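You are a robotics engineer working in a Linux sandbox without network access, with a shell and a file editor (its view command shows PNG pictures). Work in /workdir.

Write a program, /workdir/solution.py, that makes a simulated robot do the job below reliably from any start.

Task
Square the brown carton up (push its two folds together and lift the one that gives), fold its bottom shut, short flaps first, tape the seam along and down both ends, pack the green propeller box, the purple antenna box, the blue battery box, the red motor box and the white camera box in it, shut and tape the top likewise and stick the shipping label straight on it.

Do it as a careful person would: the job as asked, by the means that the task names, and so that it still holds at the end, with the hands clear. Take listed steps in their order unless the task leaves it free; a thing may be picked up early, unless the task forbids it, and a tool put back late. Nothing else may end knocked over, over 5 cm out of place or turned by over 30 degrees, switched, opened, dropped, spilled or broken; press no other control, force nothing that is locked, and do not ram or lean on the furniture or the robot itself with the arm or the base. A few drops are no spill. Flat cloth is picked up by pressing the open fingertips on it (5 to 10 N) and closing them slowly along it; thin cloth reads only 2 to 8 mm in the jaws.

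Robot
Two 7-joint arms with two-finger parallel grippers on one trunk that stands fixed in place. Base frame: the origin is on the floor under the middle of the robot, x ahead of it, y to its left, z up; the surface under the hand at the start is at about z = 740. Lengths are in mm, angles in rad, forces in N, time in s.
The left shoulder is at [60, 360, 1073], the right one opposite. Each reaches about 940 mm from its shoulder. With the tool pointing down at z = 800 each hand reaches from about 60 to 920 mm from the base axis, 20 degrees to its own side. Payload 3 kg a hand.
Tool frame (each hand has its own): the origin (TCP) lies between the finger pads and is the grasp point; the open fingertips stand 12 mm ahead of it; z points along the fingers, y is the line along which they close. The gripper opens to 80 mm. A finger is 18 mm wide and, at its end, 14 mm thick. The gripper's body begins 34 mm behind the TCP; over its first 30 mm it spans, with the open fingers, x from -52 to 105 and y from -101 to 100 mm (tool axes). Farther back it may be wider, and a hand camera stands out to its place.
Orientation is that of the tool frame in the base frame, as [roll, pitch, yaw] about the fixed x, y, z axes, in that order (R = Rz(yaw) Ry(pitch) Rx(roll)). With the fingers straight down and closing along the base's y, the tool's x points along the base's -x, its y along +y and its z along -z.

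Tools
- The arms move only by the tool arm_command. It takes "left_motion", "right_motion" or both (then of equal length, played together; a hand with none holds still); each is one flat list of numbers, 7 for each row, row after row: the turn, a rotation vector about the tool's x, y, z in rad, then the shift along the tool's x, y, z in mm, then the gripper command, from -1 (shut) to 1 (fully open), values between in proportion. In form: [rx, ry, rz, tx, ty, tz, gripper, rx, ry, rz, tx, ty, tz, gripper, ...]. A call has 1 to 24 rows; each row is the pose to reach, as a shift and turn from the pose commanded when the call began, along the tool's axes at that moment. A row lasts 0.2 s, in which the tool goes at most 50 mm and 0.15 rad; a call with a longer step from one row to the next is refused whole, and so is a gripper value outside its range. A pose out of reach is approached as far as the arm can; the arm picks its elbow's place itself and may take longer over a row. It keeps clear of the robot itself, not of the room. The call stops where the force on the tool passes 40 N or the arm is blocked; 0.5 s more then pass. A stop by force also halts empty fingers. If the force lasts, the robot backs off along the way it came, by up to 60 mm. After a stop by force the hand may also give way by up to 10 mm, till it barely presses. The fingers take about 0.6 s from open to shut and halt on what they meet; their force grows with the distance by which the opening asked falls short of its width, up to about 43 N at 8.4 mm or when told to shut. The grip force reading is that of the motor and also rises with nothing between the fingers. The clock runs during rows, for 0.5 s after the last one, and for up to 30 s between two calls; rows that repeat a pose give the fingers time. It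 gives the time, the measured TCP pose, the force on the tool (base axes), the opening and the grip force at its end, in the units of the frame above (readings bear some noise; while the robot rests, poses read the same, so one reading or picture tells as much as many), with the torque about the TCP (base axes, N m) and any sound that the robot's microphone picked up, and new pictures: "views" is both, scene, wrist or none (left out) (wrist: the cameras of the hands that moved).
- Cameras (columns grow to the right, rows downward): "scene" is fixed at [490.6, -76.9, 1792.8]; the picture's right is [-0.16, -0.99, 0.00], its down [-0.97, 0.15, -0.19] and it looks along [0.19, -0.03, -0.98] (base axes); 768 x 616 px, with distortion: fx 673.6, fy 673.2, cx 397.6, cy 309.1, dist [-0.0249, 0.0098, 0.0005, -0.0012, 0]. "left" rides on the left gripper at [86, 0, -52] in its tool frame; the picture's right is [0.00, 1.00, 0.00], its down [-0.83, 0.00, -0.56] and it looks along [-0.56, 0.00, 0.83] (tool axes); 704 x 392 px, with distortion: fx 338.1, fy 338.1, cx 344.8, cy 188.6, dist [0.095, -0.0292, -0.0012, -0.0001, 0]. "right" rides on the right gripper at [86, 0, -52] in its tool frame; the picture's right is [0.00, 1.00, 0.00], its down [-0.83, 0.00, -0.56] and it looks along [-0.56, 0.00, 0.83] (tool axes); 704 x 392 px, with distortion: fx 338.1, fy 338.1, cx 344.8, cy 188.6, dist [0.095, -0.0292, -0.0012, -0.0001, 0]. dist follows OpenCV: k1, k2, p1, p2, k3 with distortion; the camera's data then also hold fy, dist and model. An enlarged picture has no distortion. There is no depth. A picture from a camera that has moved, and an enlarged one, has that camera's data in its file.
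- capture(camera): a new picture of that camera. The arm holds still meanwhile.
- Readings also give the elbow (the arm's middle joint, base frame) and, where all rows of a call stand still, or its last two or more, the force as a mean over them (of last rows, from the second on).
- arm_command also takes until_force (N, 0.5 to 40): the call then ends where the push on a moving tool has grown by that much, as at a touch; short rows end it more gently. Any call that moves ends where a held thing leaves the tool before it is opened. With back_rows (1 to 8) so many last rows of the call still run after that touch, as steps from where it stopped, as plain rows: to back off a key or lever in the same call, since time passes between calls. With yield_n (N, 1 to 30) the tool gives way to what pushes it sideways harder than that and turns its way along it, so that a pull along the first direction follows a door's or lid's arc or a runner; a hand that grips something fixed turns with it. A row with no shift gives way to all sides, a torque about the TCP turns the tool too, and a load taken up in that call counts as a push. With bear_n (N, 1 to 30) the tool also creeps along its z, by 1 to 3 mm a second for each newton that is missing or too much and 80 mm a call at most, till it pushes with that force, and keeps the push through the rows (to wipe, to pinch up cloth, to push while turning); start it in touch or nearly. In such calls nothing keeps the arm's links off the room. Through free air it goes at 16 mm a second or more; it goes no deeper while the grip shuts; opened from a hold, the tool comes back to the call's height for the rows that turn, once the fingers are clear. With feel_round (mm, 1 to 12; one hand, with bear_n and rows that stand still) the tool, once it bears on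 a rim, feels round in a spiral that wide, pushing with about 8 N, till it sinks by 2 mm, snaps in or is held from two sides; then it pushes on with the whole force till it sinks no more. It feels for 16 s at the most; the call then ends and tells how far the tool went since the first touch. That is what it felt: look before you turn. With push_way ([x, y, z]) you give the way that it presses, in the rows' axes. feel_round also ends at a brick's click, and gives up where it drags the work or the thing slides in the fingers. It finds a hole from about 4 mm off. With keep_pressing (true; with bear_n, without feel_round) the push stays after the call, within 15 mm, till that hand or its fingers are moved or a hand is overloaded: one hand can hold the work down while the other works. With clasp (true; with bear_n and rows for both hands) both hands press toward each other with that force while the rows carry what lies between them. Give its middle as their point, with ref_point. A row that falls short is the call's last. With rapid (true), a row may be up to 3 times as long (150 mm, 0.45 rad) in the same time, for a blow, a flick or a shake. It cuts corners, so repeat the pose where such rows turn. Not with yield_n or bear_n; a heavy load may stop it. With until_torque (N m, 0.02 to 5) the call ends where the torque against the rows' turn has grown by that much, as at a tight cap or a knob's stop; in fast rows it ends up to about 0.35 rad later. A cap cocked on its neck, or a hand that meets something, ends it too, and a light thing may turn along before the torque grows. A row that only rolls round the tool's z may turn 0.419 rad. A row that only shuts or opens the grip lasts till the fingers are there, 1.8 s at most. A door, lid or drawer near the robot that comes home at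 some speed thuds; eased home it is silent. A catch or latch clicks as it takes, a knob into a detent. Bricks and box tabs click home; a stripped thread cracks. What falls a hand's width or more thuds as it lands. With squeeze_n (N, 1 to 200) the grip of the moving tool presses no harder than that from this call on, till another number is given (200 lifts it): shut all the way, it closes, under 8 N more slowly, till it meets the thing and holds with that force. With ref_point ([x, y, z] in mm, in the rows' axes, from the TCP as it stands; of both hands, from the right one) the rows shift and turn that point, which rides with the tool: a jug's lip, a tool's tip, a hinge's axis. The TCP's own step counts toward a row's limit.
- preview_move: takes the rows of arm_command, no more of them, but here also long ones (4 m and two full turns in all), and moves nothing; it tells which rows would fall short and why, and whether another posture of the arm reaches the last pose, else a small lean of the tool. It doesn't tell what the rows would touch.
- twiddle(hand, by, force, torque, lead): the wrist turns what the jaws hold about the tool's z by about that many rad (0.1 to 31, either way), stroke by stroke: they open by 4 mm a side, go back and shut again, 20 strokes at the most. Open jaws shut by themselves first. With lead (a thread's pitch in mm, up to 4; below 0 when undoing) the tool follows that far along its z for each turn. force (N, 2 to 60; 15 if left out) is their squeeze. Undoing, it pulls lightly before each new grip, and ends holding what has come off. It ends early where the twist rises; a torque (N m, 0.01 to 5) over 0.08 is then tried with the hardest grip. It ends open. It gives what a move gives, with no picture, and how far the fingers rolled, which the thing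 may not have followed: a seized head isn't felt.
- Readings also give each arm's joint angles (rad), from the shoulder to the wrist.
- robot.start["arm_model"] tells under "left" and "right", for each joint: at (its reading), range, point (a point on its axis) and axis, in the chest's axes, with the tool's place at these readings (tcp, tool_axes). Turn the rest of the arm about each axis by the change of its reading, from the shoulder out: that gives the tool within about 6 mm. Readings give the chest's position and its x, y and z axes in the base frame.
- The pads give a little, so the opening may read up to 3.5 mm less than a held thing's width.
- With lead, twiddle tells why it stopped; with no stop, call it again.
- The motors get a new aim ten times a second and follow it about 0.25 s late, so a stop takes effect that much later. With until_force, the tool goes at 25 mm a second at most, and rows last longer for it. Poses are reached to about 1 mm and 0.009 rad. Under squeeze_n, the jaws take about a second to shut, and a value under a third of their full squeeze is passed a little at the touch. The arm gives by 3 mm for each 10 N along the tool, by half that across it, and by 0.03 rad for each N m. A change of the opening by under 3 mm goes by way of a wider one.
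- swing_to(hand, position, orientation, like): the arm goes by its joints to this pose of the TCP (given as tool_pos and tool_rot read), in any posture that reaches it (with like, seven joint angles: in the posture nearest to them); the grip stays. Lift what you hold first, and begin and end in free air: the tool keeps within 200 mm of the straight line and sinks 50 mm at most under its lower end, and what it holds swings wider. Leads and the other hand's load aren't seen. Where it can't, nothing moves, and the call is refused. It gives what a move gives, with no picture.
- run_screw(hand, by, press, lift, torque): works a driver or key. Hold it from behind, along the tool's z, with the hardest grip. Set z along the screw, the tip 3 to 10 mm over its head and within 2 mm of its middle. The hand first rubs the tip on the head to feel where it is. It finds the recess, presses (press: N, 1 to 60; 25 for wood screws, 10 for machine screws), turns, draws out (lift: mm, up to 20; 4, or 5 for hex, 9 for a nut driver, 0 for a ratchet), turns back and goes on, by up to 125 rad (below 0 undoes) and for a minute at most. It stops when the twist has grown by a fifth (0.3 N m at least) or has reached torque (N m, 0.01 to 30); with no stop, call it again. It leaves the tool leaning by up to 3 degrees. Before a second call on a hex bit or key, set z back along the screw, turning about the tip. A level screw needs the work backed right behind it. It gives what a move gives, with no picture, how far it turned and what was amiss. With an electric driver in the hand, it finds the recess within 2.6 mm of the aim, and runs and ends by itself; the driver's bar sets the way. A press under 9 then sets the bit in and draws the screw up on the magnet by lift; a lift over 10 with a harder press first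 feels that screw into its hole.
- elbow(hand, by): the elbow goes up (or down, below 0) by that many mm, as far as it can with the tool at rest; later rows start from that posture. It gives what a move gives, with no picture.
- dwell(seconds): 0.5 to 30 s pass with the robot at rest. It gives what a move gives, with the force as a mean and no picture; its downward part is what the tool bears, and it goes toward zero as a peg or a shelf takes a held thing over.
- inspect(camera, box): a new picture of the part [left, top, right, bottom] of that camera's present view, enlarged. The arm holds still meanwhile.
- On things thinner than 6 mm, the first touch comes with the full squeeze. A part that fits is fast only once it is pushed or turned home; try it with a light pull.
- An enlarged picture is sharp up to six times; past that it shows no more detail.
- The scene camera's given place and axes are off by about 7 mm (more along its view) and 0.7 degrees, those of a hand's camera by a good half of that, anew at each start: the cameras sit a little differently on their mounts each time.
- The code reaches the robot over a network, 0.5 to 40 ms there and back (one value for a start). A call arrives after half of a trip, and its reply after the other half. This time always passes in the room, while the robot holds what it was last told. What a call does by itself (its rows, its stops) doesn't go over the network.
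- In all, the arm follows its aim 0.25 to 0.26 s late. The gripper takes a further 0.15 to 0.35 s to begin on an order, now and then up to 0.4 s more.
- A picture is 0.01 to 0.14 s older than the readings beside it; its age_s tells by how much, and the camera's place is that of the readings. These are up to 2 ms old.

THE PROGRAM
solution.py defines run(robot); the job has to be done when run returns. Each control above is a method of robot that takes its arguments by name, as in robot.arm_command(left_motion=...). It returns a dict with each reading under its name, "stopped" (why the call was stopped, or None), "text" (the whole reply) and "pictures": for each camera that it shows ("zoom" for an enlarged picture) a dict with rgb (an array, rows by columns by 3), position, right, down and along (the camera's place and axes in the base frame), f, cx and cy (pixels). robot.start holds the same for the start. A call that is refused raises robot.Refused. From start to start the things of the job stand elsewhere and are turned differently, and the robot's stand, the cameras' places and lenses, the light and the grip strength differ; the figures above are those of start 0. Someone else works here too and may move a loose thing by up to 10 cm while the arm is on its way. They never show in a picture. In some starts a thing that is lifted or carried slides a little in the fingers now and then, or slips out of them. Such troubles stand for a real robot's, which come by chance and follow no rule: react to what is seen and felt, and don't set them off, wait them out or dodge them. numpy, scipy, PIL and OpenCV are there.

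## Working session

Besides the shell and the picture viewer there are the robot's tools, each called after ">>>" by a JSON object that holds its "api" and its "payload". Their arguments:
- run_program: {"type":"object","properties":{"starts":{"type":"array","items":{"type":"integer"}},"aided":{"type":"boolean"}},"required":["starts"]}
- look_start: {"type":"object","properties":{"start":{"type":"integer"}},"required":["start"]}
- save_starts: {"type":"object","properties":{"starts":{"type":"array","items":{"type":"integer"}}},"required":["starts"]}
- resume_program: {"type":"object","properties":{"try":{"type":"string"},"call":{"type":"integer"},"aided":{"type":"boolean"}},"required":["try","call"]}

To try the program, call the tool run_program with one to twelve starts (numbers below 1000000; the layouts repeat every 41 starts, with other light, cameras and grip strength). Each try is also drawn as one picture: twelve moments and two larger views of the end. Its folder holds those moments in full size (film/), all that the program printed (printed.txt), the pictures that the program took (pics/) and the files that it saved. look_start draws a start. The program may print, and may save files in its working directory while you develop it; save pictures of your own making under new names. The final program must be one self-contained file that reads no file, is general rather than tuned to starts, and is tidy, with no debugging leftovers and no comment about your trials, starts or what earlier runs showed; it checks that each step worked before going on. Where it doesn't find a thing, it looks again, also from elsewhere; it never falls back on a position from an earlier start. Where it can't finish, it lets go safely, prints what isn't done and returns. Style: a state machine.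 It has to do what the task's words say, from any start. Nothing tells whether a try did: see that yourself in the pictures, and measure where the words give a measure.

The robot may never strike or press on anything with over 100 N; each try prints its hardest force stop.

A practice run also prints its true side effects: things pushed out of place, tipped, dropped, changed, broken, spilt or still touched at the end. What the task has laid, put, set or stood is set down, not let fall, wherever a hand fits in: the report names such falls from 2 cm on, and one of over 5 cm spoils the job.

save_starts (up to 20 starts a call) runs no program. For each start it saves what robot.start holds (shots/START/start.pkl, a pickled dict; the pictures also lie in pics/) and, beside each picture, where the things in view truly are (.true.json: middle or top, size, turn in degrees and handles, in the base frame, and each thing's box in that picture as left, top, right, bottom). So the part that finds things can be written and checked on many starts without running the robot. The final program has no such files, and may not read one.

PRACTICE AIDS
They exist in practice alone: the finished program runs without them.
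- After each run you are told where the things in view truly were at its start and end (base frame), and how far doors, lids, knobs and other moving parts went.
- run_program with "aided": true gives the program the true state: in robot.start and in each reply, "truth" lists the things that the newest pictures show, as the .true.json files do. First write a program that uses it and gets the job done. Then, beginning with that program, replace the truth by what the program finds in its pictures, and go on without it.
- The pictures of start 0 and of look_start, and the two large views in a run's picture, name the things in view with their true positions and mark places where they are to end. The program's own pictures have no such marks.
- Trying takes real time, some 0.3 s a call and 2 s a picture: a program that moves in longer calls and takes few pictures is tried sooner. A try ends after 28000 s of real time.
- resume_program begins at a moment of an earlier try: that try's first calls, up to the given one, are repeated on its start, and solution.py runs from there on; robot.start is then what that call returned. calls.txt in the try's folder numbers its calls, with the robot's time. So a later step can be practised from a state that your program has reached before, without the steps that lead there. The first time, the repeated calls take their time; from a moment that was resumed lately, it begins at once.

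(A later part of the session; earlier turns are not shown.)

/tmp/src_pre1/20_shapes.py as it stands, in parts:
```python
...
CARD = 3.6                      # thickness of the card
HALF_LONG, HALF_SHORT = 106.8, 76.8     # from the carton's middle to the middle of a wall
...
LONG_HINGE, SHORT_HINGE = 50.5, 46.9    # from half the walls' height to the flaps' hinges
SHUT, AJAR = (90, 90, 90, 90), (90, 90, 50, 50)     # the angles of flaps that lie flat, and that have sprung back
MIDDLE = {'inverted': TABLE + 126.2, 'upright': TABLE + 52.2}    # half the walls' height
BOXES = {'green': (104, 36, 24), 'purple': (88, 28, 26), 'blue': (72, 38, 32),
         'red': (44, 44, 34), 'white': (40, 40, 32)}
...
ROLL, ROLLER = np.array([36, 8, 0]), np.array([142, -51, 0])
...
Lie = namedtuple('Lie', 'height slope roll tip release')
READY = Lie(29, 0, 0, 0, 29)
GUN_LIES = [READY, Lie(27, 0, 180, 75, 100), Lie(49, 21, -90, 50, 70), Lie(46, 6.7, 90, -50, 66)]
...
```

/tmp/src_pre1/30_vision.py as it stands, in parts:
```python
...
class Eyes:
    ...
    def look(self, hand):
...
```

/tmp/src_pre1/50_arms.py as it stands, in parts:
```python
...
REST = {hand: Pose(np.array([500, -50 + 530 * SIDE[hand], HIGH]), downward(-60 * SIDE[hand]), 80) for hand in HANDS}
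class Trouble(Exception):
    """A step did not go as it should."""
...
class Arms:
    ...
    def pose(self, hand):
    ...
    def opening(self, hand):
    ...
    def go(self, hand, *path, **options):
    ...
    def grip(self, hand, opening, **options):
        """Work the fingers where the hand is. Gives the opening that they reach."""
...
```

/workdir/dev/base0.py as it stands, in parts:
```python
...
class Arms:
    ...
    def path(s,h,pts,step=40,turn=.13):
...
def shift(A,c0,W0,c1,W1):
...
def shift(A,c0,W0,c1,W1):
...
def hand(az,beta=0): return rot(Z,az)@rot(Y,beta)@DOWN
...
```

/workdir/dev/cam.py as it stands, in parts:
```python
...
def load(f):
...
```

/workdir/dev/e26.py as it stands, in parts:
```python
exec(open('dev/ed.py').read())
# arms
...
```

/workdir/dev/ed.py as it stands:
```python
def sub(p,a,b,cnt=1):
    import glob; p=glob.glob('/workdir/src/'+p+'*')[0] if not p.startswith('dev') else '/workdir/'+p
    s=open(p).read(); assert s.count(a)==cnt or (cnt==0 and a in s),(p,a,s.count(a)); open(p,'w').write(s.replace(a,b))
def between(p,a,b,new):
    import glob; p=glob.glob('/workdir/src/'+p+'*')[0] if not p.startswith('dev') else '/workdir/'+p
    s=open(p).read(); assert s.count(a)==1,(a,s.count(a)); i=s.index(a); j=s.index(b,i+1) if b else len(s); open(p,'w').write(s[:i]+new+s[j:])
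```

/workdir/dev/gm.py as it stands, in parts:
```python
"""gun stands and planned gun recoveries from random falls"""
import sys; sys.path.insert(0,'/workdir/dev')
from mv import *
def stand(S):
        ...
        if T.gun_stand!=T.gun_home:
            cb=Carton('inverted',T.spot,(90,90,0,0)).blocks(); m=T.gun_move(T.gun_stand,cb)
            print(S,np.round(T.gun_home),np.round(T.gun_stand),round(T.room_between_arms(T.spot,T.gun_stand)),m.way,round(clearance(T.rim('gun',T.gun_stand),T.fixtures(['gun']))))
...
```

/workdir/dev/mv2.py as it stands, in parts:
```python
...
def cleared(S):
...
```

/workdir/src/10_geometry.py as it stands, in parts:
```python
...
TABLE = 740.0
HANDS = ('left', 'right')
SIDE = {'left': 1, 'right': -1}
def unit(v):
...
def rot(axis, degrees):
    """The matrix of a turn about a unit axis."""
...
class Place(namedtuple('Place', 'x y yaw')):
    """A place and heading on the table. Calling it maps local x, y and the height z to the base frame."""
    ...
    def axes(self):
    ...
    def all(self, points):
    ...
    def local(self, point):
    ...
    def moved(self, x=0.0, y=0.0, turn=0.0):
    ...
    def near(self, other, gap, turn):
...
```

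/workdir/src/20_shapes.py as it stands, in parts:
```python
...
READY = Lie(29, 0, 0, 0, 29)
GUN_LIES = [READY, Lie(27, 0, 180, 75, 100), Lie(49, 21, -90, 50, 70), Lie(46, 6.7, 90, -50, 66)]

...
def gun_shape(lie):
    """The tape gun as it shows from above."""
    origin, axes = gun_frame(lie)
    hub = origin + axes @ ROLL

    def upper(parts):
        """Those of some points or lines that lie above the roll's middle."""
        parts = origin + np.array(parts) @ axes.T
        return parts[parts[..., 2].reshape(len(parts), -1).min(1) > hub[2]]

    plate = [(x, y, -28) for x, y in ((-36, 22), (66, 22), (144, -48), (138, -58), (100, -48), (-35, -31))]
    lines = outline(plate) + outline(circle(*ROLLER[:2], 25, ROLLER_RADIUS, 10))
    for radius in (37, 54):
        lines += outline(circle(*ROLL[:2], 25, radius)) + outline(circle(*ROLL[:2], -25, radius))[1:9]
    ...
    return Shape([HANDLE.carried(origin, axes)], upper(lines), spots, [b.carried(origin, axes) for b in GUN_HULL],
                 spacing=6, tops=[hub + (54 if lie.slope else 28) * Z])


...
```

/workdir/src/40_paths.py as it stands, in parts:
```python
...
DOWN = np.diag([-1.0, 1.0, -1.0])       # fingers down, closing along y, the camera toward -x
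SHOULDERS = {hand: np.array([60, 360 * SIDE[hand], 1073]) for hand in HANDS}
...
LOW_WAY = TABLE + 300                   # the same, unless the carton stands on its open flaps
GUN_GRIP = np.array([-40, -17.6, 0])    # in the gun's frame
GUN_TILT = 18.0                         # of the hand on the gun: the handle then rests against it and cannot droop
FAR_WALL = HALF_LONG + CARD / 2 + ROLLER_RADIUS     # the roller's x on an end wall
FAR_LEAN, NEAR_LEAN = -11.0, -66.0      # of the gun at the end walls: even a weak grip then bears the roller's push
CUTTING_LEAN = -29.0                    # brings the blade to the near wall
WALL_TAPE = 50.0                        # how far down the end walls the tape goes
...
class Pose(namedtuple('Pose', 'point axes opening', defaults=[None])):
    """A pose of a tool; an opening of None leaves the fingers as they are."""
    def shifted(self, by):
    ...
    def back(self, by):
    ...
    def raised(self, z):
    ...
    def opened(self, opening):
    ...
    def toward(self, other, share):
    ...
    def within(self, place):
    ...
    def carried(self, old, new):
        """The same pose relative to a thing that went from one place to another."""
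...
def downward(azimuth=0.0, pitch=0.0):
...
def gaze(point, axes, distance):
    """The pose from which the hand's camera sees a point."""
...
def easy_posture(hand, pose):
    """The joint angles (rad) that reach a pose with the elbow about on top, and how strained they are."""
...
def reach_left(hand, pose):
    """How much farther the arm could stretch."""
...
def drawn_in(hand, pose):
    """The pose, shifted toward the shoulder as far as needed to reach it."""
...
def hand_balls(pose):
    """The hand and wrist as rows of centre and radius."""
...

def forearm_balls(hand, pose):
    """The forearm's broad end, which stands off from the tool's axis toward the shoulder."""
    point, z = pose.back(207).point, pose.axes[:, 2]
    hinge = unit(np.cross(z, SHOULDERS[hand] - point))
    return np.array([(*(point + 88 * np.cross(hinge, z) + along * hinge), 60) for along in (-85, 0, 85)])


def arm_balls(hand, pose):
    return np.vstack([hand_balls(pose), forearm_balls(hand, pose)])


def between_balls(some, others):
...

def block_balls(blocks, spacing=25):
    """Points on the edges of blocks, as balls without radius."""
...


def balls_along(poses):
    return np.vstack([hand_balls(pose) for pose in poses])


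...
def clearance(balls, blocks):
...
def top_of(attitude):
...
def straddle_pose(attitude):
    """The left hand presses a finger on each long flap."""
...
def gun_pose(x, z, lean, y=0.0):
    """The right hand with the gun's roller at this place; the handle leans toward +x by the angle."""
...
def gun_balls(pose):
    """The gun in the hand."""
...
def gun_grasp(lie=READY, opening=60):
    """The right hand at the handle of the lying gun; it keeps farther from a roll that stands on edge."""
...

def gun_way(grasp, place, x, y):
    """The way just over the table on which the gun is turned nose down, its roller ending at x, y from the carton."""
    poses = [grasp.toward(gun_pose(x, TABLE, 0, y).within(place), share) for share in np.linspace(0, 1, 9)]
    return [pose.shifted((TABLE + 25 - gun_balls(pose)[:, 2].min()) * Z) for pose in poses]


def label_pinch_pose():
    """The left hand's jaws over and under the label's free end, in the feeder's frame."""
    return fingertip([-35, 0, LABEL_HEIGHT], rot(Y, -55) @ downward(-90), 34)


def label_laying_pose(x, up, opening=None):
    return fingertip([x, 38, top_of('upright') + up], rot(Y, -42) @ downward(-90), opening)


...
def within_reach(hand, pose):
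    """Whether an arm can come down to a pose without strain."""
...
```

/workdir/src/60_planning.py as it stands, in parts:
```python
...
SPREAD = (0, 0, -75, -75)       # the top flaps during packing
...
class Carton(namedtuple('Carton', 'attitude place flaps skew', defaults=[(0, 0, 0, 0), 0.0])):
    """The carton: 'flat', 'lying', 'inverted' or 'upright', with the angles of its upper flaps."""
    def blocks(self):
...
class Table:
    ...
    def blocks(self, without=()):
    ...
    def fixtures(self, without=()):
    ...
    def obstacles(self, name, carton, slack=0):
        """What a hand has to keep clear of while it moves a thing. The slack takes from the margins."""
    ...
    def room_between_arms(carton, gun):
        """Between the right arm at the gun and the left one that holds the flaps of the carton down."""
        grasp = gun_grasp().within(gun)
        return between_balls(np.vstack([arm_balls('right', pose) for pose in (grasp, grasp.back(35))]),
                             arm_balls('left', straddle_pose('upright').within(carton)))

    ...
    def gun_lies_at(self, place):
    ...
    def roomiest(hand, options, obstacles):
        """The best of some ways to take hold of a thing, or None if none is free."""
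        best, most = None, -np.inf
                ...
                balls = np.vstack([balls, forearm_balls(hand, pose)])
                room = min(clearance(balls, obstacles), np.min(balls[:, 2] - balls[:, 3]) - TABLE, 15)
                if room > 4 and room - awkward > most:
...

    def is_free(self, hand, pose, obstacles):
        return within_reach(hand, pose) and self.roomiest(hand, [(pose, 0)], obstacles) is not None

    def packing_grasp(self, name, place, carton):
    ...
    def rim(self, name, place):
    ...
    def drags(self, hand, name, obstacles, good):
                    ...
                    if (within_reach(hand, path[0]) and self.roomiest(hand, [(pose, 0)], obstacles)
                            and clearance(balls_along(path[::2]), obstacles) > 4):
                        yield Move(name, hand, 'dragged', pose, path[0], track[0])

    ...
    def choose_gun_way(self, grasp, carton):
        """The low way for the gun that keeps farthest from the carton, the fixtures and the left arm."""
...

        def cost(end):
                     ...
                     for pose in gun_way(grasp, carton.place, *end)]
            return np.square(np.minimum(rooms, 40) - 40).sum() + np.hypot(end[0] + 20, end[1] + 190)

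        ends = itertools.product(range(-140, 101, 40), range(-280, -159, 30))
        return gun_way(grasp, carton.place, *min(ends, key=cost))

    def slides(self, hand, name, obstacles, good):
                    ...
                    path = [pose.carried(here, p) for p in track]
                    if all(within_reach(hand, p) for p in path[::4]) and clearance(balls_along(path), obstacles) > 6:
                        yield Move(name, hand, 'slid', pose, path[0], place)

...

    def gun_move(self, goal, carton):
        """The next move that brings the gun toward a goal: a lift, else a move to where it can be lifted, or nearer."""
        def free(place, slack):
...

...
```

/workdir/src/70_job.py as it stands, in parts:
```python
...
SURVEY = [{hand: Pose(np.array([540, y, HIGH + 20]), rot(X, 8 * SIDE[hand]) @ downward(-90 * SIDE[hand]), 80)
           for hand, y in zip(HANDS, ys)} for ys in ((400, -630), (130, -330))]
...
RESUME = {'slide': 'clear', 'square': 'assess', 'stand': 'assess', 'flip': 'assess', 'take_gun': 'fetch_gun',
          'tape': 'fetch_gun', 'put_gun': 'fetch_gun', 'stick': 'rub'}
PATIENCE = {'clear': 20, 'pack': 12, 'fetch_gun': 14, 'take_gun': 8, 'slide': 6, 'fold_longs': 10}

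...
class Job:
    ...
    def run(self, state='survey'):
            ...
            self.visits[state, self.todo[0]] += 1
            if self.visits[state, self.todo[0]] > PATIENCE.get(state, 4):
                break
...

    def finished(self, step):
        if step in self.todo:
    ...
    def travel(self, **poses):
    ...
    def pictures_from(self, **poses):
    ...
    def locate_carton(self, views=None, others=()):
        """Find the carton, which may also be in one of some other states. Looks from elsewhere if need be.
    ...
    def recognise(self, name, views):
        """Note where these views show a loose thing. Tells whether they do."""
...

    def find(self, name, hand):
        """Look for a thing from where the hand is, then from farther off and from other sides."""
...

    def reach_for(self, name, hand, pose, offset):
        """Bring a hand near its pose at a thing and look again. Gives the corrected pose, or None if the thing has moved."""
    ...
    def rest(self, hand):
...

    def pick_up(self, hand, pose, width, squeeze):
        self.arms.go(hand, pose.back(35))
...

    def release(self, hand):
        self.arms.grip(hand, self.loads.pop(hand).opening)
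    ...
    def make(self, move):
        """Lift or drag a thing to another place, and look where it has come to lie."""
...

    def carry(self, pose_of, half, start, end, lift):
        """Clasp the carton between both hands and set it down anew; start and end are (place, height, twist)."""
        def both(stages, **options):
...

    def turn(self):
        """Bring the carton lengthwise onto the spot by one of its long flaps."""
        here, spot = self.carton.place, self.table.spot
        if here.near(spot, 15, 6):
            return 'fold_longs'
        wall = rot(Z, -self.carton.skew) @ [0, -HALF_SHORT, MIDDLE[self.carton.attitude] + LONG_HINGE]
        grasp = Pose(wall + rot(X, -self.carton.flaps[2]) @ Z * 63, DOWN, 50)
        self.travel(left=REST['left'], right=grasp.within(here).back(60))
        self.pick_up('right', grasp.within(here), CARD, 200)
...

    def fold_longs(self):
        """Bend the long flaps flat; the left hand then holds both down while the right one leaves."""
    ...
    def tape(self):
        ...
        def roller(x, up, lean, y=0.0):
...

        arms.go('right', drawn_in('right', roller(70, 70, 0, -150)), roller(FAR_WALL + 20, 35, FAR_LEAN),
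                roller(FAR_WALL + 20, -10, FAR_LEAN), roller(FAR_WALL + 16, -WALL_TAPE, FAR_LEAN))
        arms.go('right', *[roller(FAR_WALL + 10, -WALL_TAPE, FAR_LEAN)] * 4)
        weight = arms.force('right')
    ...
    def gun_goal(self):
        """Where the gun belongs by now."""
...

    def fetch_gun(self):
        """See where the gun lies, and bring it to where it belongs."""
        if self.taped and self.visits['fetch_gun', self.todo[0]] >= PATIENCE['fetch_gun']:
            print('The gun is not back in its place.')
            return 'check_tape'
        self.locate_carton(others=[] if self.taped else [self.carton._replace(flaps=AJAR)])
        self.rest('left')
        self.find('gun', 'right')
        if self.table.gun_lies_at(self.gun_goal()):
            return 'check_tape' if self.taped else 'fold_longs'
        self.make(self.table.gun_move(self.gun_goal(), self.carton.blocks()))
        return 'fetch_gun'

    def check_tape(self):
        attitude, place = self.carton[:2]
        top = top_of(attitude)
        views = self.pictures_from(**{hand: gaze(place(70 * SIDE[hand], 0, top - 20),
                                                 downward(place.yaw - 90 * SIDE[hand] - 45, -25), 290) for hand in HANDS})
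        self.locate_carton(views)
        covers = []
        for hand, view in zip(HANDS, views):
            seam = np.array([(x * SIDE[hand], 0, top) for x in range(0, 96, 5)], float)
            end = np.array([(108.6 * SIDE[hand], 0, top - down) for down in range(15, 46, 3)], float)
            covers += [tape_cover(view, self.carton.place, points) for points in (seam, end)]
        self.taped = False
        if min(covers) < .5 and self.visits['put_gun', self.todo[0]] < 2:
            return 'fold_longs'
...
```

```bash
cd /workdir; export OMP_NUM_THREADS=1; cp -r src /tmp/src_079; cat > /tmp/e1.py <<'E'
exec(open('dev/ed.py').read())
sub('20',"GUN_LIES = [READY, Lie(27, 0, 180, 75, 100), Lie(49, 21, -90, 50, 70), Lie(46, 6.7, 90, -50, 66)]",
"""GUN_LIES = [READY, Lie(27, 0, 180, 75, 100), Lie(49, 21, -90, 50, 70), Lie(87, -49.4, -90, 50, 70),
            Lie(46, 6.7, 90, -50, 66)]""")
sub('20',"spacing=6, tops=[hub + (54 if lie.slope else 28) * Z])","spacing=6, tops=[] if lie.slope else [hub + 28 * Z])")
sub('40',"CUTTING_LEAN = -29.0 ","CARRYING_LEAN = -60.0                   # keeps the gun low and its handle toward the open table\nCUTTING_LEAN = -29.0 ")
between('40',"def gun_way(","def label_pinch_pose",'''def gun_way(grasp, place, x, y):
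    """The way just over the table on which the gun is turned on edge, its roller ending at x, y from the carton."""
    end = gun_pose(x, TABLE, CARRYING_LEAN, y).within(place)
    poses = [grasp.toward(end, share) for share in np.linspace(0, 1, 9)]
    return [pose.shifted((TABLE + 22 - lowest(np.vstack([gun_balls(pose), hand_balls(pose)]))) * Z) for pose in poses]


def gun_approach(attitude):
    """The gun comes round the carton's far corner and rises to its attitude for taping."""
    return [gun_pose(FAR_WALL + x, top_of(attitude) - WALL_TAPE, lean, y)
            for x, lean, y in ((45, -42, -140), (42, -25, -85), (24, FAR_LEAN, -20), (16, FAR_LEAN, 0))]


''')
sub('40',"def block_balls(",'''def lowest(balls):
    return np.min(balls[:, 2] - balls[:, 3])


def block_balls(''')
between('40',"def forearm_balls(","def arm_balls(",'''def forearm_balls(hand, pose):
    """The forearm: its broad end stands off from the tool's axis toward the shoulder, and the rest rises to the elbow."""
    point, z = pose.back(207).point, pose.axes[:, 2]
    hinge = unit(np.cross(z, SHOULDERS[hand] - point))
    wrist = point + 88 * np.cross(hinge, z)
    rising = unit(SHOULDERS[hand] + 300 * Z - wrist)
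    return np.array([(*(wrist + offset), 60) for offset in (-85 * hinge, 0 * hinge, 85 * hinge, 90 * rising, 180 * rising)])


''')
sub('60',"np.min(balls[:, 2] - balls[:, 3]) - TABLE, 15)","lowest(balls) - TABLE, 15)")
sub('60',"+ np.hypot(end[0] + 20, end[1] + 190)","+ np.hypot(end[0] - 110, end[1] + 250)")
sub('60',"ends = itertools.product(range(-140, 101, 40), range(-280, -159, 30))","ends = itertools.product(range(20, 141, 30), range(-280, -159, 30))")
E
python /tmp/e1.py; python dev/build.py >/dev/null; cat > dev/geo2.py <<'E'
import sys; sys.path.insert(0,'/workdir/dev')
from gm import *
def dense(path):
    return [a.toward(b,s) for a,b in zip(path,path[1:]) for s in np.linspace(0,1,6)]
for S in range(41):
    T=stand(S); sp=T.spot; out=[]
    for att in ('inverted','upright'):
        c=Carton(att,sp,SHUT); g=gun_grasp().within(T.gun_stand)
        way=T.choose_gun_way(g,c); ap=[p.within(sp) for p in gun_approach(att)]
        aside=gun_pose(-FAR_WALL - 25, top_of(att) - WALL_TAPE, -20, -135).within(sp)
        left=arm_balls('left', straddle_pose(att).within(sp))
        def rep(path):
            ps=dense(path); B=[np.vstack([gun_balls(p),hand_balls(p.opened(22))]) for p in ps]
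            return [int(x) for x in (min(clearance(b,T.fixtures(['gun'])) for b in B),min(clearance(b,c.blocks()) for b in B),min(between_balls(arm_balls('right',p),left) for p in ps),min(reach_left('right',p) for p in ps),max(reach_left('right',p) for p in ps),100*max(easy_posture('right',p)[1] for p in ps))]
        r=way[-1].point+way[-1].axes@downward(0,-GUN_TILT).T@(ROLLER-GUN_GRIP)
        out+=[np.round(sp.local(r)[:2]).astype(int).tolist(),rep(way),rep([way[-1],*ap[:3]]),rep([aside,way[-1]])]
    print(S,str(out).replace(', ',','))
E
python dev/geo2.py
```

```text
0 [[110,-250],[82,141,154,124,220,5],[138,21,1,86,135,5],[138,33,47,124,286,5],[110,-250],[82,141,142,124,220,5],[118,21,10,88,130,5],[138,33,47,124,290,4]]
1 [[110,-250],[76,141,118,120,191,5],[115,21,-6,104,138,5],[139,33,47,120,280,5],[110,-250],[76,141,119,120,191,5],[75,21,3,106,134,5],[139,33,47,120,284,5]]
2 [[110,-250],[36,141,137,129,219,5],[61,21,2,90,140,6],[61,33,47,129,292,5],[110,-250],[36,141,142,129,219,5],[60,21,11,92,135,6],[61,33,47,129,295,4]]
3 [[110,-250],[70,132,50,143,314,5],[71,21,-3,125,161,5],[71,33,47,143,302,5],[110,-250],[70,132,55,143,314,5],[65,21,7,127,157,5],[71,33,47,143,306,4]]
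4 [[20,-280],[29,171,66,149,183,5],[86,21,0,91,158,5],[101,33,47,149,285,5],[20,-280],[29,171,73,149,183,5],[52,21,8,93,154,5],[101,33,47,149,288,4]]
5 [[110,-250],[48,141,112,126,219,5],[140,21,10,67,132,5],[140,33,47,126,290,4],[110,-250],[48,141,116,126,219,5],[140,21,18,68,128,6],[140,33,47,126,293,4]]
6 [[110,-250],[92,141,154,118,186,5],[138,21,-6,104,138,5],[142,33,47,120,280,5],[110,-250],[92,141,142,118,186,5],[92,21,3,106,134,5],[142,33,47,120,284,5]]
7 [[80,-250],[40,141,144,88,141,5],[149,21,0,91,147,5],[153,33,47,141,285,5],[80,-250],[40,141,140,88,141,5],[124,21,8,93,144,5],[153,33,47,141,288,4]]
8 [[50,-250],[40,141,139,117,175,5],[77,21,-3,125,181,5],[80,33,47,175,302,4],[50,-250],[40,141,139,117,175,5],[46,21,7,127,178,5],[80,33,47,175,306,5]]
9 [[110,-250],[77,141,143,123,216,5],[96,21,0,91,136,5],[96,33,47,123,285,4],[110,-250],[77,141,142,123,216,5],[75,21,8,93,131,5],[96,33,47,123,288,4]]
10 [[110,-250],[60,141,147,124,218,6],[80,21,1,86,135,5],[80,33,47,124,286,5],[110,-250],[60,141,142,124,218,6],[80,21,10,88,130,5],[80,33,47,124,290,4]]
11 [[110,-250],[76,141,147,138,203,5],[118,21,-2,116,154,5],[118,33,47,138,298,5],[110,-250],[76,141,142,138,203,5],[86,21,7,117,150,6],[118,33,47,138,302,5]]
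12 [[110,-250],[85,141,154,121,176,5],[143,21,0,91,136,5],[143,33,47,123,285,4],[110,-250],[85,141,142,121,176,5],[115,21,8,93,131,5],[143,33,47,123,288,4]]
13 [[110,-250],[129,141,50,129,194,5],[165,21,2,90,140,6],[165,33,47,129,292,5],[110,-250],[129,141,54,129,194,5],[163,21,11,92,135,6],[165,33,47,129,295,4]]
14 [[80,-250],[37,141,144,121,141,5],[107,21,0,91,147,5],[108,33,47,141,285,5],[80,-250],[37,141,140,121,141,5],[80,21,8,93,144,5],[108,33,47,141,288,4]]
15 [[110,-250],[45,141,106,117,218,5],[94,21,-4,92,132,5],[94,33,47,117,277,3],[110,-250],[45,141,114,117,218,5],[58,21,5,93,127,5],[94,33,47,117,281,4]]
16 [[110,-250],[51,141,154,124,258,5],[53,21,1,86,135,5],[53,33,47,124,286,5],[110,-250],[51,141,142,124,258,5],[53,21,10,88,130,5],[53,33,47,124,290,4]]
17 [[80,-250],[41,141,80,138,176,5],[83,21,-3,104,153,5],[83,33,47,145,287,4],[80,-250],[41,141,81,138,176,5],[69,21,6,105,149,5],[83,33,47,145,291,5]]
18 [[110,-250],[37,141,127,130,269,5],[69,21,0,100,144,5],[69,33,47,130,291,5],[110,-250],[37,141,133,130,269,5],[69,21,8,102,139,5],[69,33,47,130,295,5]]
19 [[110,-250],[61,141,71,117,266,5],[86,21,-4,92,132,5],[86,33,47,117,277,3],[110,-250],[61,141,78,117,266,5],[66,21,5,93,127,5],[86,33,47,117,281,4]]
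20 [[110,-250],[99,141,80,116,172,5],[165,21,-4,92,132,5],[165,33,47,117,277,3],[110,-250],[99,141,87,116,172,5],[157,21,5,93,127,5],[165,33,47,117,281,4]]
21 [[110,-250],[41,141,63,110,278,5],[48,21,-7,92,127,6],[48,33,47,110,269,3],[110,-250],[41,141,69,110,278,5],[48,21,2,94,123,5],[48,33,47,110,273,4]]
22 [[110,-250],[53,141,115,129,235,5],[87,21,4,84,138,5],[87,33,47,129,292,5],[110,-250],[53,141,120,129,235,5],[77,21,13,85,134,5],[87,33,47,129,295,5]]
23 [[110,-250],[88,141,141,124,287,5],[89,21,5,77,132,5],[89,33,47,124,287,4],[110,-250],[88,141,138,124,287,5],[66,21,13,78,128,5],[89,33,47,124,291,5]]
24 [[110,-250],[34,141,96,120,169,5],[81,21,-6,104,138,5],[81,33,47,120,280,5],[110,-250],[34,141,90,120,169,5],[81,21,3,106,134,5],[81,33,47,120,284,5]]
25 [[110,-250],[58,112,54,122,311,5],[58,21,7,69,129,5],[58,33,47,122,286,3],[110,-250],[58,112,48,122,311,5],[58,21,15,71,125,5],[58,33,47,122,289,4]]
26 [[80,-250],[32,141,127,153,202,5],[71,21,-2,116,164,5],[71,33,47,155,298,5],[80,-250],[32,141,127,153,202,5],[44,21,7,117,160,6],[71,33,47,155,302,4]]
27 [[110,-250],[123,141,92,129,285,5],[125,21,4,84,138,5],[125,33,47,129,292,5],[110,-250],[123,141,95,129,285,5],[122,21,13,85,134,5],[125,33,47,129,295,5]]
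28 [[110,-250],[40,141,145,128,186,5],[93,21,4,84,138,5],[93,33,47,129,292,5],[110,-250],[40,141,142,128,186,5],[83,21,13,85,134,5],[93,33,47,129,295,5]]
29 [[110,-250],[56,141,102,99,117,5],[140,21,-4,92,132,5],[140,33,47,117,277,3],[110,-250],[56,141,91,99,117,5],[140,21,5,93,127,5],[140,33,47,117,281,4]]
30 [[110,-250],[80,141,98,138,184,5],[175,21,-3,125,161,5],[181,33,47,143,302,5],[110,-250],[80,141,91,138,184,5],[130,21,7,127,157,5],[181,33,47,143,306,4]]
31 [[80,-250],[46,141,115,153,246,5],[81,21,2,98,158,5],[81,33,47,153,297,4],[80,-250],[46,141,122,153,246,5],[74,21,11,100,155,5],[81,33,47,153,301,5]]
32 [[110,-250],[79,141,154,103,123,5],[186,21,0,91,136,5],[186,33,47,123,285,4],[110,-250],[79,141,142,103,123,5],[149,21,8,93,131,5],[186,33,47,123,288,4]]
33 [[50,-280],[43,171,106,143,205,5],[72,21,-3,125,169,5],[78,33,47,150,302,4],[50,-280],[43,171,101,143,205,5],[50,21,7,127,164,5],[78,33,47,150,306,5]]
34 [[110,-250],[63,141,146,119,141,5],[145,21,-6,116,150,5],[145,33,47,131,289,5],[110,-250],[63,141,140,119,141,5],[120,21,4,118,145,5],[145,33,47,131,294,5]]
35 [[110,-250],[35,131,53,155,330,5],[48,21,1,127,170,6],[48,33,47,155,316,5],[110,-250],[35,131,55,155,330,5],[48,21,11,129,166,5],[48,33,47,155,320,4]]
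36 [[110,-250],[55,141,136,108,215,5],[68,21,-16,108,135,6],[68,33,47,108,263,5],[110,-250],[55,141,134,108,215,5],[55,21,-3,108,132,5],[68,33,47,108,268,5]]
37 [[110,-250],[44,136,56,110,286,5],[46,21,-7,92,127,6],[46,33,47,110,269,3],[110,-250],[44,136,59,110,286,5],[45,21,2,94,123,5],[46,33,47,110,273,4]]
38 [[50,-250],[37,141,73,169,194,5],[67,21,-2,116,176,5],[72,33,47,171,298,5],[50,-250],[37,141,78,169,194,5],[33,21,7,117,173,6],[72,33,47,171,302,5]]
39 [[110,-250],[77,141,86,123,286,5],[77,21,0,91,136,5],[77,33,47,123,285,4],[110,-250],[77,141,90,123,286,5],[58,21,8,93,131,5],[77,33,47,123,288,4]]
40 [[110,-250],[53,141,60,126,250,5],[109,21,10,67,132,5],[109,33,47,126,290,4],[110,-250],[53,141,66,126,250,5],[109,21,18,68,128,6],[109,33,47,126,293,4]]
```

```bash
cd /workdir; export OMP_NUM_THREADS=1; cat > /tmp/g3.py <<'E'
import sys; sys.path.insert(0,'/workdir/dev')
from gm import *
for S in (36,21,5):
    T=stand(S); sp=T.spot; att='inverted'
    left=arm_balls('left', straddle_pose(att).within(sp))
    ps=gun_approach(att)+[gun_pose(FAR_WALL,top_of(att)-50,-11),gun_pose(99,top_of(att)+12,0),gun_pose(20,top_of(att)+12,0)]
    print(S,[round(between_balls(arm_balls('right',p.within(sp)),left)) for p in ps],[round(between_balls(arm_balls('right',p.within(sp))[:-2],left[:-2])) for p in ps])
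print([ (S,round(stand(S).room_between_arms(stand(S).spot,stand(S).gun_stand))) for S in (35,25,40,4,38,3,24,37)])
E
python /tmp/g3.py; cat dev/lib.py | head -20
```

```text
36 [60, 22, -16, -31, -31, -6, -23] [86, 94, 82, 70, 56, 51, -23]
21 [73, 33, -8, -22, -21, 2, -23] [86, 94, 82, 70, 56, 51, -23]
5 [86, 54, 11, -3, -2, 18, -23] [86, 94, 82, 70, 56, 51, -23]
[(35, 55), (25, 48), (40, 62), (4, 69), (38, 77), (3, 54), (24, 90), (37, 59)]
import sys,glob,time,pickle,json
sys.path.insert(0,'/workdir/dev')
for _f in sorted(glob.glob('/workdir/src/[1-9]*.py')): exec(compile(open(_f).read(),_f,'exec'))
from data import *
np.set_printoptions(precision=2,suppress=True,linewidth=200)
CT=np.column_stack([[0,1,0],unit([-.827,0,-.562]),unit([-.562,0,.827])])
def draw(view,lines,im=None,col=(0,255,255),sc=2):
    if im is None: im=cv2.resize(view.rgb[...,::-1],None,fx=sc,fy=sc,interpolation=cv2.INTER_CUBIC)
    for p in view.project(np.asarray(lines).reshape(-1,3)):
        if np.abs(p).max()<5000: cv2.circle(im,tuple(((p+.5)*sc*8-4).astype(int)),8,col,-1,cv2.LINE_AA,3)
    return im
def drawfit(view,shape,place,im=None,col=(0,255,255),sc=2):
    w,s=visible_edges(view,shape,place)
    return draw(view,place()+points_on(shape.lines,w,s)@place.axes.T,im,col,sc)
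import os
def calib(s):
    f=f'/workdir/dev/cal/{s}.pkl'
    if not os.path.exists(f):
        os.makedirs('/workdir/dev/cal',exist_ok=True); d=pickle.load(open(f'/workdir/shots/{s}/start.pkl','rb')); out={}
        for h in HANDS:
```

```bash
cd /workdir; grep -n -E "MOVE|TROUBLE|STOP" runs/079_start35/log.txt | cut -c1-200 | tail -22; n=$(grep -n "STOP" runs/079_start35/log.txt | tail -1 | cut -d: -f1); grep -E "^[0-9]+ t" runs/079_start35/log.txt | grep -B7 "STOP" | tail -9 | cut -c1-260
```

```text
416:252 t482  fetch_gun:2230>make:1856>press_and_slide:1845>bear:1272 | R [781.8, -232.1, 814.2] F[1.1, 0.0, 1.0] o3.3 q[0.27, 0.8, -0.1, 1.71, -0.01, 0.27, 0.24] TEXT the right forearm leant on somet
417:TROUBLE fetch_gun Trouble('stopped in row 13 (right hand): the arm was blocked (forearm on something outside); the commanded pose is now the measured one')
437:   MOVE gun 180 [797.0, -196.0, -98.0] right dragged [798.4, -230.4, 809.4] [696.9, -195.9, -98.0] cpu 2.3
445:267 t508  fetch_gun:2230>make:1856>press_and_slide:1842>touch:1267 | R [798.9, -230.8, 813.3] F[-0.1, 0.5, 0.9] o3.2 q[0.26, 0.84, -0.1, 1.62, 0.01, 0.34, 0.2] TEXT hardest press of base, trunk or
446:268 t512  fetch_gun:2230>make:1856>press_and_slide:1845>bear:1272 | R [743.1, -229.5, 814.7] F[1.1, 0.7, 0.4] o3.2 q[0.3, 0.71, -0.11, 1.88, 0.0, 0.18, 0.22] TEXT the right forearm leant on someth
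447:TROUBLE fetch_gun Trouble('stopped in row 18 (right hand): the arm was blocked (forearm on something outside); the commanded pose is now the measured one')
470:   MOVE gun 180 [756.0, -195.0, -100.0] right dragged [755.2, -222.9, 809.4] [700.7, -217.7, -99.7] cpu 1.4
483:287 t544  fetch_gun:2230>make:1856>press_and_slide:1842>touch:1267 | R [755.2, -226.0, 812.9] F[-0.2, -0.6, 1.2] o3.9 q[0.27, 0.74, -0.07, 1.78, 0.48, 0.31, -0.72] TEXT hardest press of base, trun
505:   MOVE gun 180 [706.0, -211.0, -99.0] right dragged [699.0, -234.1, 809.4] [663.3, -253.7, -99.3] cpu 1.8
518:305 t578  fetch_gun:2230>make:1856>press_and_slide:1842>touch:1267 | R [698.6, -235.9, 813.2] F[0.8, -0.6, -0.1] o3.1 q[0.37, 0.69, -0.26, 1.8, 0.76, 0.76, -1.98] TEXT hardest press of base, trunk
544:   MOVE gun 180 [670.0, -247.0, -100.0] right slid [708.2, -126.2, 767.0] [670.1, -396.5, -99.5] cpu 3.5
591:   MOVE gun 180 [669.0, -395.0, -98.0] right slid [698.7, -313.9, 767.0] [569.1, -445.5, -8.2] cpu 2.1
627:   MOVE gun 180 [579.0, -442.0, -8.0] right slid [457.1, -408.2, 767.0] [478.6, -442.3, 24.0] cpu 0.4
667:   MOVE gun 180 [486.0, -439.0, 23.0] right low [442.5, -438.5, 767.0] [580.8, -379.6, 24.0] cpu 0.0
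679:390 t726  fetch_gun:2230>make:1858>pick_up:1819 | R [433.2, -444.4, 803.2] F[0.0, 0.0, -0.9] o47.9 q[1.88, -0.45, -2.04, 2.78, 1.02, -0.23, -1.7] TEXT hardest press of base, trunk or arm so far: 4
680:TROUBLE fetch_gun Trouble('stopped in row 3 (right hand): the force on the tool passed its limit at 40 N (the readings are from after the stop); the commanded pose is now the measured one')
704:   MOVE gun 180 [486.0, -433.0, 24.0] right low [442.2, -432.8, 767.0] [580.8, -379.6, 24.0] cpu 0.0
716:410 t761  fetch_gun:2230>make:1858>pick_up:1819 | R [432.2, -437.1, 803.4] F[-1.8, -0.3, 1.4] o48.0 q[0.15, 0.22, -0.21, 2.67, 1.75, 0.19, -2.19] TEXT hardest press of base, trunk or arm so far: 4
717:TROUBLE fetch_gun Trouble('stopped in row 3 (right hand): the force on the tool passed its limit at 40 N (the readings are from after the stop); the commanded pose is now the measured one')
740:   MOVE gun 180 [487.0, -428.0, 24.0] right low [443.5, -428.2, 767.0] [580.8, -379.6, 24.0] cpu 0.0
752:429 t792  fetch_gun:2230>make:1858>pick_up:1819 | R [433.2, -433.8, 803.7] F[-1.0, -0.2, 1.0] o48.1 q[0.15, 0.22, -0.2, 2.66, 1.78, 0.18, -2.21] TEXT hardest press of base, trunk or arm so far: 45
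753:TROUBLE fetch_gun Trouble('stopped in row 3 (right hand): the force on the tool passed its limit at 40 N (the readings are from after the stop); the commanded pose is now the measured one')
--
422 t781 capture fetch_gun:2227>find:1796>pictures_from:1726>look:770>capture:763 right
423 t784  fetch_gun:2230>make:1852>reach_for:1803>travel:1722>travel:1319 | R [405.1, -444.1, 890.1] F[-0.1, 0.2, -0.3] o47.9 q[-0.03, -0.23, -0.13, 2.96, 0.86, 0.2, -1.42] TEXT hardest press of base, trunk or arm so far: 45 N
424 t784 capture fetch_gun:2230>make:1852>reach_for:1804>find:1793>look:770>capture:763 right
425 t786  fetch_gun:2230>make:1852>reach_for:1804>find:1796>pictures_from:1725>travel:1722>travel:1314>rise:1287 | R [404.3, -447.4, 1109.1] F[-0.8, -0.2, -0.3] o47.9 q[-0.41, -0.79, 0.06, 2.74, 0.33, 0.97, -0.94] TEXT hardest press of base, trunk or arm so fa
426 t788  fetch_gun:2230>make:1852>reach_for:1804>find:1796>pictures_from:1725>travel:1722>travel:1319 | R [366.7, -425.0, 1098.3] F[-0.8, 0.1, -0.2] o79.8 q[-0.56, -0.82, 0.29, 2.69, 0.23, 1.26, -0.43] TEXT hardest press of base, trunk or arm so far: 45 N
427 t788 capture fetch_gun:2230>make:1852>reach_for:1804>find:1796>pictures_from:1726>look:770>capture:763 right
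428 t791  fetch_gun:2230>make:1852>reach_for:1809>travel:1722>travel:1319 | R [403.4, -447.4, 890.5] F[0.6, -0.3, 0.4] o47.7 q[-0.02, -0.24, -0.16, 2.96, 0.81, 0.21, -1.4] TEXT hardest press of base, trunk or arm so far: 45 N
429 t792  fetch_gun:2230>make:1858>pick_up:1819 | R [433.2, -433.8, 803.7] F[-1.0, -0.2, 1.0] o48.1 q[0.15, 0.22, -0.2, 2.66, 1.78, 0.18, -2.21] TEXT hardest press of base, trunk or arm so far: 45 N STOP stopped in row 3 (right hand): the force on the tool pas
```

```bash
cd /workdir; export OMP_NUM_THREADS=1; cat > /tmp/g3.py <<'E'
import sys; sys.path.insert(0,'/workdir/dev')
from gm import *
T=stand(35); cb=Carton('inverted',T.spot,AJAR).blocks(); T.lies['gun']=GUN_LIES[1]
for p in ((579,-442,-8),(486,-439,23),(530,-439,23),(580,-452,24)):
    g=gun_grasp(GUN_LIES[1],48).within(Place(*p))
    ps=g,g.back(70),drawn_in('right',g.back(70).raised(LOW_WAY)),g.back(130)
    print(p,[(round(reach_left('right',q)),round(easy_posture('right',q)[1],2),easy_posture('right',q)[0][4:].round(1).tolist()) for q in ps],T.is_free('right',g,T.obstacles('gun',cb)))
print(max((round(reach_left('right',gun_grasp().within(stand(S).gun_home))),S) for S in range(41)))
print([(S,np.round(stand(S).gun_stand).astype(int).tolist()) for S in range(41) if stand(S).gun_stand!=stand(S).gun_home])
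E
python /tmp/g3.py
```

```text
(579, -442, -8) [(352, np.float64(0.11), [0.0, -0.3, -0.0]), (395, np.float64(0.0), [0.0, -0.1, -0.0]), (375, np.float64(0.03), [0.0, 0.5, -0.0]), (422, np.float64(0.0), [-0.1, 0.0, 0.1])] True
(486, -439, 23) [(431, np.float64(0.0), [2.0, 0.2, -2.4]), (472, np.float64(0.01), [1.5, 0.2, -1.9]), (441, np.float64(0.01), [0.3, 0.7, -0.9]), (494, np.float64(0.1), [1.2, 0.2, -1.7])] True
(530, -439, 23) [(393, np.float64(0.01), [1.8, 0.1, -2.2]), (431, np.float64(0.0), [1.4, 0.2, -1.8]), (405, np.float64(0.03), [0.4, 0.7, -0.9]), (453, np.float64(0.01), [0.9, 0.2, -1.4])] True
(580, -452, 24) [(345, np.float64(0.01), [1.5, 0.2, -1.9]), (380, np.float64(0.01), [1.1, 0.2, -1.6]), (357, np.float64(0.0), [0.3, 0.6, -0.9]), (400, np.float64(0.02), [0.8, 0.3, -1.3])] True
(356, 35)
[(3, [581, -496, 24]), (4, [758, -476, 0]), (24, [754, -535, 0]), (25, [620, -362, 24]), (35, [580, -452, 24]), (37, [616, -488, 24]), (38, [743, -494, 0]), (40, [692, -382, 12])]
```

```bash
cd /workdir; export OMP_NUM_THREADS=1; cat > /tmp/e2.py <<'E'
exec(open('dev/ed.py').read())
sub('40',"""def balls_along(poses):
    return np.vstack([hand_balls(pose) for pose in poses])
""","""def balls_along(poses, hand=None):
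    \"\"\"The hand at some poses; with the forearm if it is told which hand.\"\"\"
    return np.vstack([arm_balls(hand, pose) if hand else hand_balls(pose) for pose in poses])
""")
sub('60',"clearance(balls_along(path[::2]), obstacles) > 4)","clearance(balls_along(path[::2], hand), obstacles) > 4)")
sub('60',"""                    if all(within_reach(hand, p) for p in path[::4]) and clearance(balls_along(path), obstacles) > 6:
""","""                    if (all(self.is_free(hand, p, ()) for p in path[::4])
                            and clearance(balls_along(path, hand), obstacles) > 6):
""")
sub('60',"""        return within_reach(hand, pose) and self.roomiest(hand, [(pose, 0)], obstacles) is not None
""","""        \"\"\"Whether a hand can come to a pose with room round it and without folding its arm tightly.\"\"\"
        return (within_reach(hand, pose) and reach_left(hand, pose) < 370
                and self.roomiest(hand, [(pose, 0)], obstacles) is not None)
""")
sub('60',"np.vstack([arm_balls('right', pose) for pose in (grasp, grasp.back(35))]),","balls_along([grasp, grasp.back(35)], 'right'),")
sub('60',"""    def gun_move(self, goal, carton):
""","""    def cramps_gun(self, carton):
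        \"\"\"Whether the carton is so near the gun that the hand cannot take it.\"\"\"
        grasp = gun_grasp(self.lies['gun'], 48).within(self.places['gun'])
        return clearance(np.vstack([arm_balls('right', grasp), self.rim('gun', self.places['gun'])]), carton) < 15

    def choose_refuge(self, carton):
        \"\"\"A free place for the carton, as far as may be from the corner round which the gun is carried.\"\"\"
        obstacles = self.blocks(['gun'])

        def free(place):
            track = [carton._replace(place=carton.place.toward(place, share)) for share in (.4, .7, 1)]
            return (place.x - 135 > self.edge
                    and clearance(np.vstack([block_balls(c.blocks(), 15) for c in track]), obstacles) > 12)

        shifts = sorted(itertools.product(range(-80, 21, 20), range(0, 141, 20)), key=lambda shift: shift[0] / 2 - shift[1])
        return next(filter(free, (self.spot.moved(*shift) for shift in shifts)), self.spot)

    def gun_move(self, goal, carton):
""")
between('70',"    def find(self, name, hand):","    def reach_for(",'''    def look_for(self, name, hand):
        """Look for a thing from where the hand is, then from farther off and from other sides. Tells whether it is seen."""
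        point = self.table.places[name](z=TABLE) if name in self.table.places else np.array([620, 100, TABLE])
        poses = [drawn_in(hand, gaze(point, downward(azimuth * SIDE[hand]), 460)) for azimuth in (0, -90)]
        return self.recognise(name, [self.eyes.look(hand)]) or any(
            self.recognise(name, self.pictures_from(**{hand: pose})) for pose in poses + [both[hand] for both in SURVEY])

    def find(self, name, hand):
        if not self.look_for(name, hand):
            raise Trouble(f'the {name} thing is not to be seen')

''')
between('70',"    def pick_up(","    def release(",'''    def close_in(self, hand, pose):
        self.arms.go(hand, pose.back(35))
        self.arms.go(hand, pose.back(25))
        if self.arms.go(hand, pose, until_force=8, step=5, loaded=True):
            raise Trouble('something is in the way of the fingers')

    def take_hold(self, hand, width, squeeze):
        if abs(self.arms.grip(hand, 0, squeeze_n=squeeze) + 1.5 - width) > 5:
            raise Trouble(f'the fingers shut to {self.arms.opening(hand):.0f} mm instead of {width} mm')

    def pick_up(self, hand, pose, width, squeeze):
        self.close_in(hand, pose)
        self.take_hold(hand, width, squeeze)
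        self.loads[hand] = pose

''')
sub('70',"    def carry(self, pose_of",'''    def lead(self, hand, goal):
        """Take the carton to a place by the long flap at the hand's side, which is first bent upright."""
        arms, s, (attitude, here, flaps, skew) = self.arms, SIDE[hand], self.carton
        hinge = rot(Z, -skew) @ [0, s * HALF_SHORT, MIDDLE[attitude] + LONG_HINGE]
        arc = [Pose(hinge + rot(X, s * angle) @ Z * 63, DOWN, 50) for angle in np.linspace(flaps[2 + (s > 0)], 0, 4)]
        self.travel(**{**REST, hand: arc[0].within(here).back(60)})
        self.close_in(hand, arc[0].within(here))
        arms.go(hand, *(pose.within(here) for pose in arc[1:]), step=8, loaded=True)
        self.take_hold(hand, CARD, 200)
        held = arc[-1].opened(0)
        arms.go(hand, *(held.shifted(6 * Z).within(here.toward(goal, share)) for share in np.linspace(0, 1, 19)),
                held.within(goal), loaded=True)
        arms.grip(hand, 40)
        self.carton = self.carton._replace(place=goal)
        self.locate_carton()

    def carry(self, pose_of''')
between('70',"    def turn(self):","    def fold_longs(",'''    def turn(self):
        """Bring the carton lengthwise onto the spot."""
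        if self.carton.place.near(self.table.spot, 15, 6):
            return 'fold_longs'
        self.lead('right', self.table.spot)
        return 'turn'

''')
sub('70',"""        arms.go('right', drawn_in('right', roller(70, 70, 0, -150)), roller(FAR_WALL + 20, 35, FAR_LEAN),
                roller(FAR_WALL + 20, -10, FAR_LEAN), roller(FAR_WALL + 16, -WALL_TAPE, FAR_LEAN))
""","""        arms.go('right', *(pose.within(place) for pose in gun_approach(attitude)), step=30)
""")
between('70',"    def fetch_gun(self):","    def check_tape(",'''    def fetch_gun(self):
        """See where the gun lies, and bring it to where it belongs."""
        table = self.table
        if self.taped and self.tried('fetch_gun') >= PATIENCE['fetch_gun']:
            print('The gun is not back in its place.')
            return 'check_tape'
        views = self.locate_carton(others=[] if self.taped else [self.carton._replace(flaps=AJAR)])
        self.rest('left')
        self.recognise('gun', views)
        seen = self.look_for('gun', 'right')
        if seen and table.gun_lies_at(self.gun_goal()):
            return 'check_tape' if self.taped else 'fold_longs'
        can_give_way = self.carton.flaps[3] < 65 and self.carton.place.near(table.spot, 30, 9) and self.tried('give_way') < 3
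        if can_give_way and (not seen or table.cramps_gun(self.carton.blocks())):
            return 'give_way'
        if not seen:
            raise Trouble('the gun is not to be seen')
        self.make(table.gun_move(self.gun_goal(), self.carton.blocks()))
        return 'fetch_gun'

    def give_way(self):
        """Take the carton away from the fallen gun."""
        self.lead('left', self.table.choose_refuge(self.carton))
        return 'fetch_gun'

''')
sub('70',"'put_gun': 'fetch_gun', 'stick': 'rub'}","'put_gun': 'fetch_gun', 'give_way': 'fetch_gun', 'stick': 'rub'}")
sub('70',"""            if self.visits[state, self.todo[0]] > PATIENCE.get(state, 4):""","""            if self.tried(state) > PATIENCE.get(state, 4):""")
sub('70',"""    def finished(self, step):""","""    def tried(self, state):
        \"\"\"How often a state has run for the present step of the job.\"\"\"
        return self.visits[state, self.todo[0]]

    def finished(self, step):""")
for s in ('fold_longs','put_gun','spread'):
    sub('70',"self.visits['%s', self.todo[0]]"%s,"self.tried('%s')"%s)
E
python /tmp/e2.py; grep -n "visits" src/70_job.py; cat > /tmp/g4.py <<'E'
import sys; sys.path.insert(0,'/workdir/dev')
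from gm import *
CL=pickle.load(open('/workdir/dev/cleared.pkl','rb')); print(type(CL),len(CL),list(CL.items())[0] if isinstance(CL,dict) else CL[0])
E
python /tmp/g4.py; cat dev/mv2.py | head -30
```

```text
32:        self.visits = Counter()
36:            self.visits[state, self.todo[0]] += 1
50:        return self.visits[state, self.todo[0]]
<class 'dict'> 41 (0, {'green': (511.0, 104.0, -13.0), 'purple': (np.float64(508.44999999999993), np.float64(215.0), np.float64(8.881784197001252e-16)), 'blue': (669.0, 35.0, 186.0), 'red': (np.float64(633.4499999999999), np.float64(140.0), np.float64(-44.999999999999986)), 'white': (np.float64(733.4499999999999), np.float64(165.0), np.float64(2.842170943040401e-14))})
"""planning after a box was moved by someone"""
import sys; sys.path.insert(0,'/workdir/dev')
__name__0=__name__; __name__='x'
exec(open('/workdir/dev/mv.py').read())
cache2='/workdir/dev/cleared.pkl'
CL=pickle.load(open(cache2,'rb')) if os.path.exists(cache2) else {}
def cleared(S):
    T,sq,flat=setup(S)
    if S not in CL:
        for i in range(20):
            route=T.choose_route(flat,sq)
            needed=np.vstack([balls_within(np.vstack(T.work_balls()),T.spot),T.sweep(route),balls_within(T.squaring_balls(),sq)])
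            room=lambda n,p: clearance(needed,placed(T.shape(n).hull,p))
            names=[n for n in BOXES if room(n,T.places[n])<8 or not T.packing_grasp(n,T.places[n],T.spot)]
            if not names: break
            m=T.rearrangement(names,lambda n,p: room(n,p)>25 and T.packing_grasp(n,p,T.spot),placed(flat_shape().hull,flat))
            T.places[m.name]=m.place
        CL[S]={n:tuple(T.places[n]) for n in BOXES}; pickle.dump(CL,open(cache2,'wb'))
    for n in BOXES: T.places[n]=Place(*CL[S][n])
    return T
def case(seed):
    rng=np.random.default_rng(seed); S=seed%41; T=cleared(S); k=rng.integers(5); name=list(BOXES)[k]
    for n in list(BOXES)[:k]: del T.places[n]
    cb=placed(carton_shape('upright',SPREAD).blocks,T.spot); body=placed([Block.spanning((-109,109),(-79,79),(TABLE,TABLE+100))],T.spot)
    for i in range(100):
        a=rng.uniform(0,6.28); d=rng.uniform(50,100); p=T.places[name]; p=Place(p.x+d*np.cos(a),p.y+d*np.sin(a),p.yaw+rng.uniform(-30,30))
        if clearance(T.rim(name,p),T.blocks([name])+body)>8 and p.x>T.edge+40: break
    T.places[name]=p
    return S,T,name,cb
if __name__0=='__main__':
```

```bash
cd /workdir; export OMP_NUM_THREADS=1; sed -i "s/'slide': 6, 'fold_longs': 10}/'slide': 6, 'turn': 8, 'fold_longs': 10}/" src/70_job.py; cat > /tmp/g4.py <<'E'
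import sys; sys.path.insert(0,'/workdir/dev')
from gm import *
CL=pickle.load(open('/workdir/dev/cleared.pkl','rb'))
out=[]
for S in range(41):
    T=stand(S); c=Carton('inverted',T.spot,(90,90,0,0)); u=Carton('upright',T.spot,(88,88,25,25))
    r2=T.choose_refuge(u); cr=T.cramps_gun(c.blocks()) or T.cramps_gun(u._replace(flaps=SPREAD).blocks())
    for n in BOXES: T.places[n]=Place(*CL[S][n])
    r=T.choose_refuge(c)
    g=lambda h,r: Pose(np.array([0,SIDE[h]*HALF_SHORT,TABLE+240]),DOWN,50).within(r)
    out.append('%d%s %s %s %s'%(S,' CRAMP' if cr else '',np.round(T.spot.local(r())[:2]).astype(int).tolist(),np.round(T.spot.local(r2())[:2]).astype(int).tolist(),''.join('' if within_reach(h,g(h,x)) else h[0] for h in HANDS for x in (r,r2))))
print(' | '.join(out).replace(', ',','))
E
python /tmp/g4.py
```

```text
0 [-20,60] [20,140]  | 1 [0,140] [0,140]  | 2 [-80,140] [-80,140]  | 3 [-80,140] [-80,140]  | 4 [-80,140] [-80,140]  | 5 [20,100] [20,100]  | 6 [0,140] [0,140]  | 7 [0,140] [0,140]  | 8 [-80,140] [-80,140]  | 9 [-60,140] [-60,140]  | 10 [-40,140] [-40,140]  | 11 [-40,140] [-40,140]  | 12 [0,140] [0,140]  | 13 [20,60] [20,80]  | 14 [-60,140] [-60,140]  | 15 [-60,140] [-60,140]  | 16 [-80,140] [-80,140]  | 17 [-40,140] [-40,140]  | 18 [-20,140] [-20,140]  | 19 [-60,140] [-60,140]  | 20 [20,80] [20,80]  | 21 [-80,140] [-80,140]  | 22 [-60,140] [-60,140]  | 23 [-80,140] [-80,140]  | 24 [-40,140] [-40,140]  | 25 CRAMP [-60,140] [-60,140]  | 26 [-80,140] [-80,140]  | 27 [20,140] [20,140]  | 28 [-60,120] [-40,140]  | 29 [20,140] [20,140]  | 30 [0,120] [20,140]  | 31 [-40,140] [-40,140]  | 32 [20,80] [20,80]  | 33 [-80,140] [-80,140]  | 34 [20,140] [20,140]  | 35 CRAMP [-80,140] [-80,140]  | 36 [-80,140] [-80,140]  | 37 [-80,140] [-80,140]  | 38 [-80,140] [-80,140]  |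 39 [-60,140] [-60,140]  | 40 [0,140] [0,140] 
```

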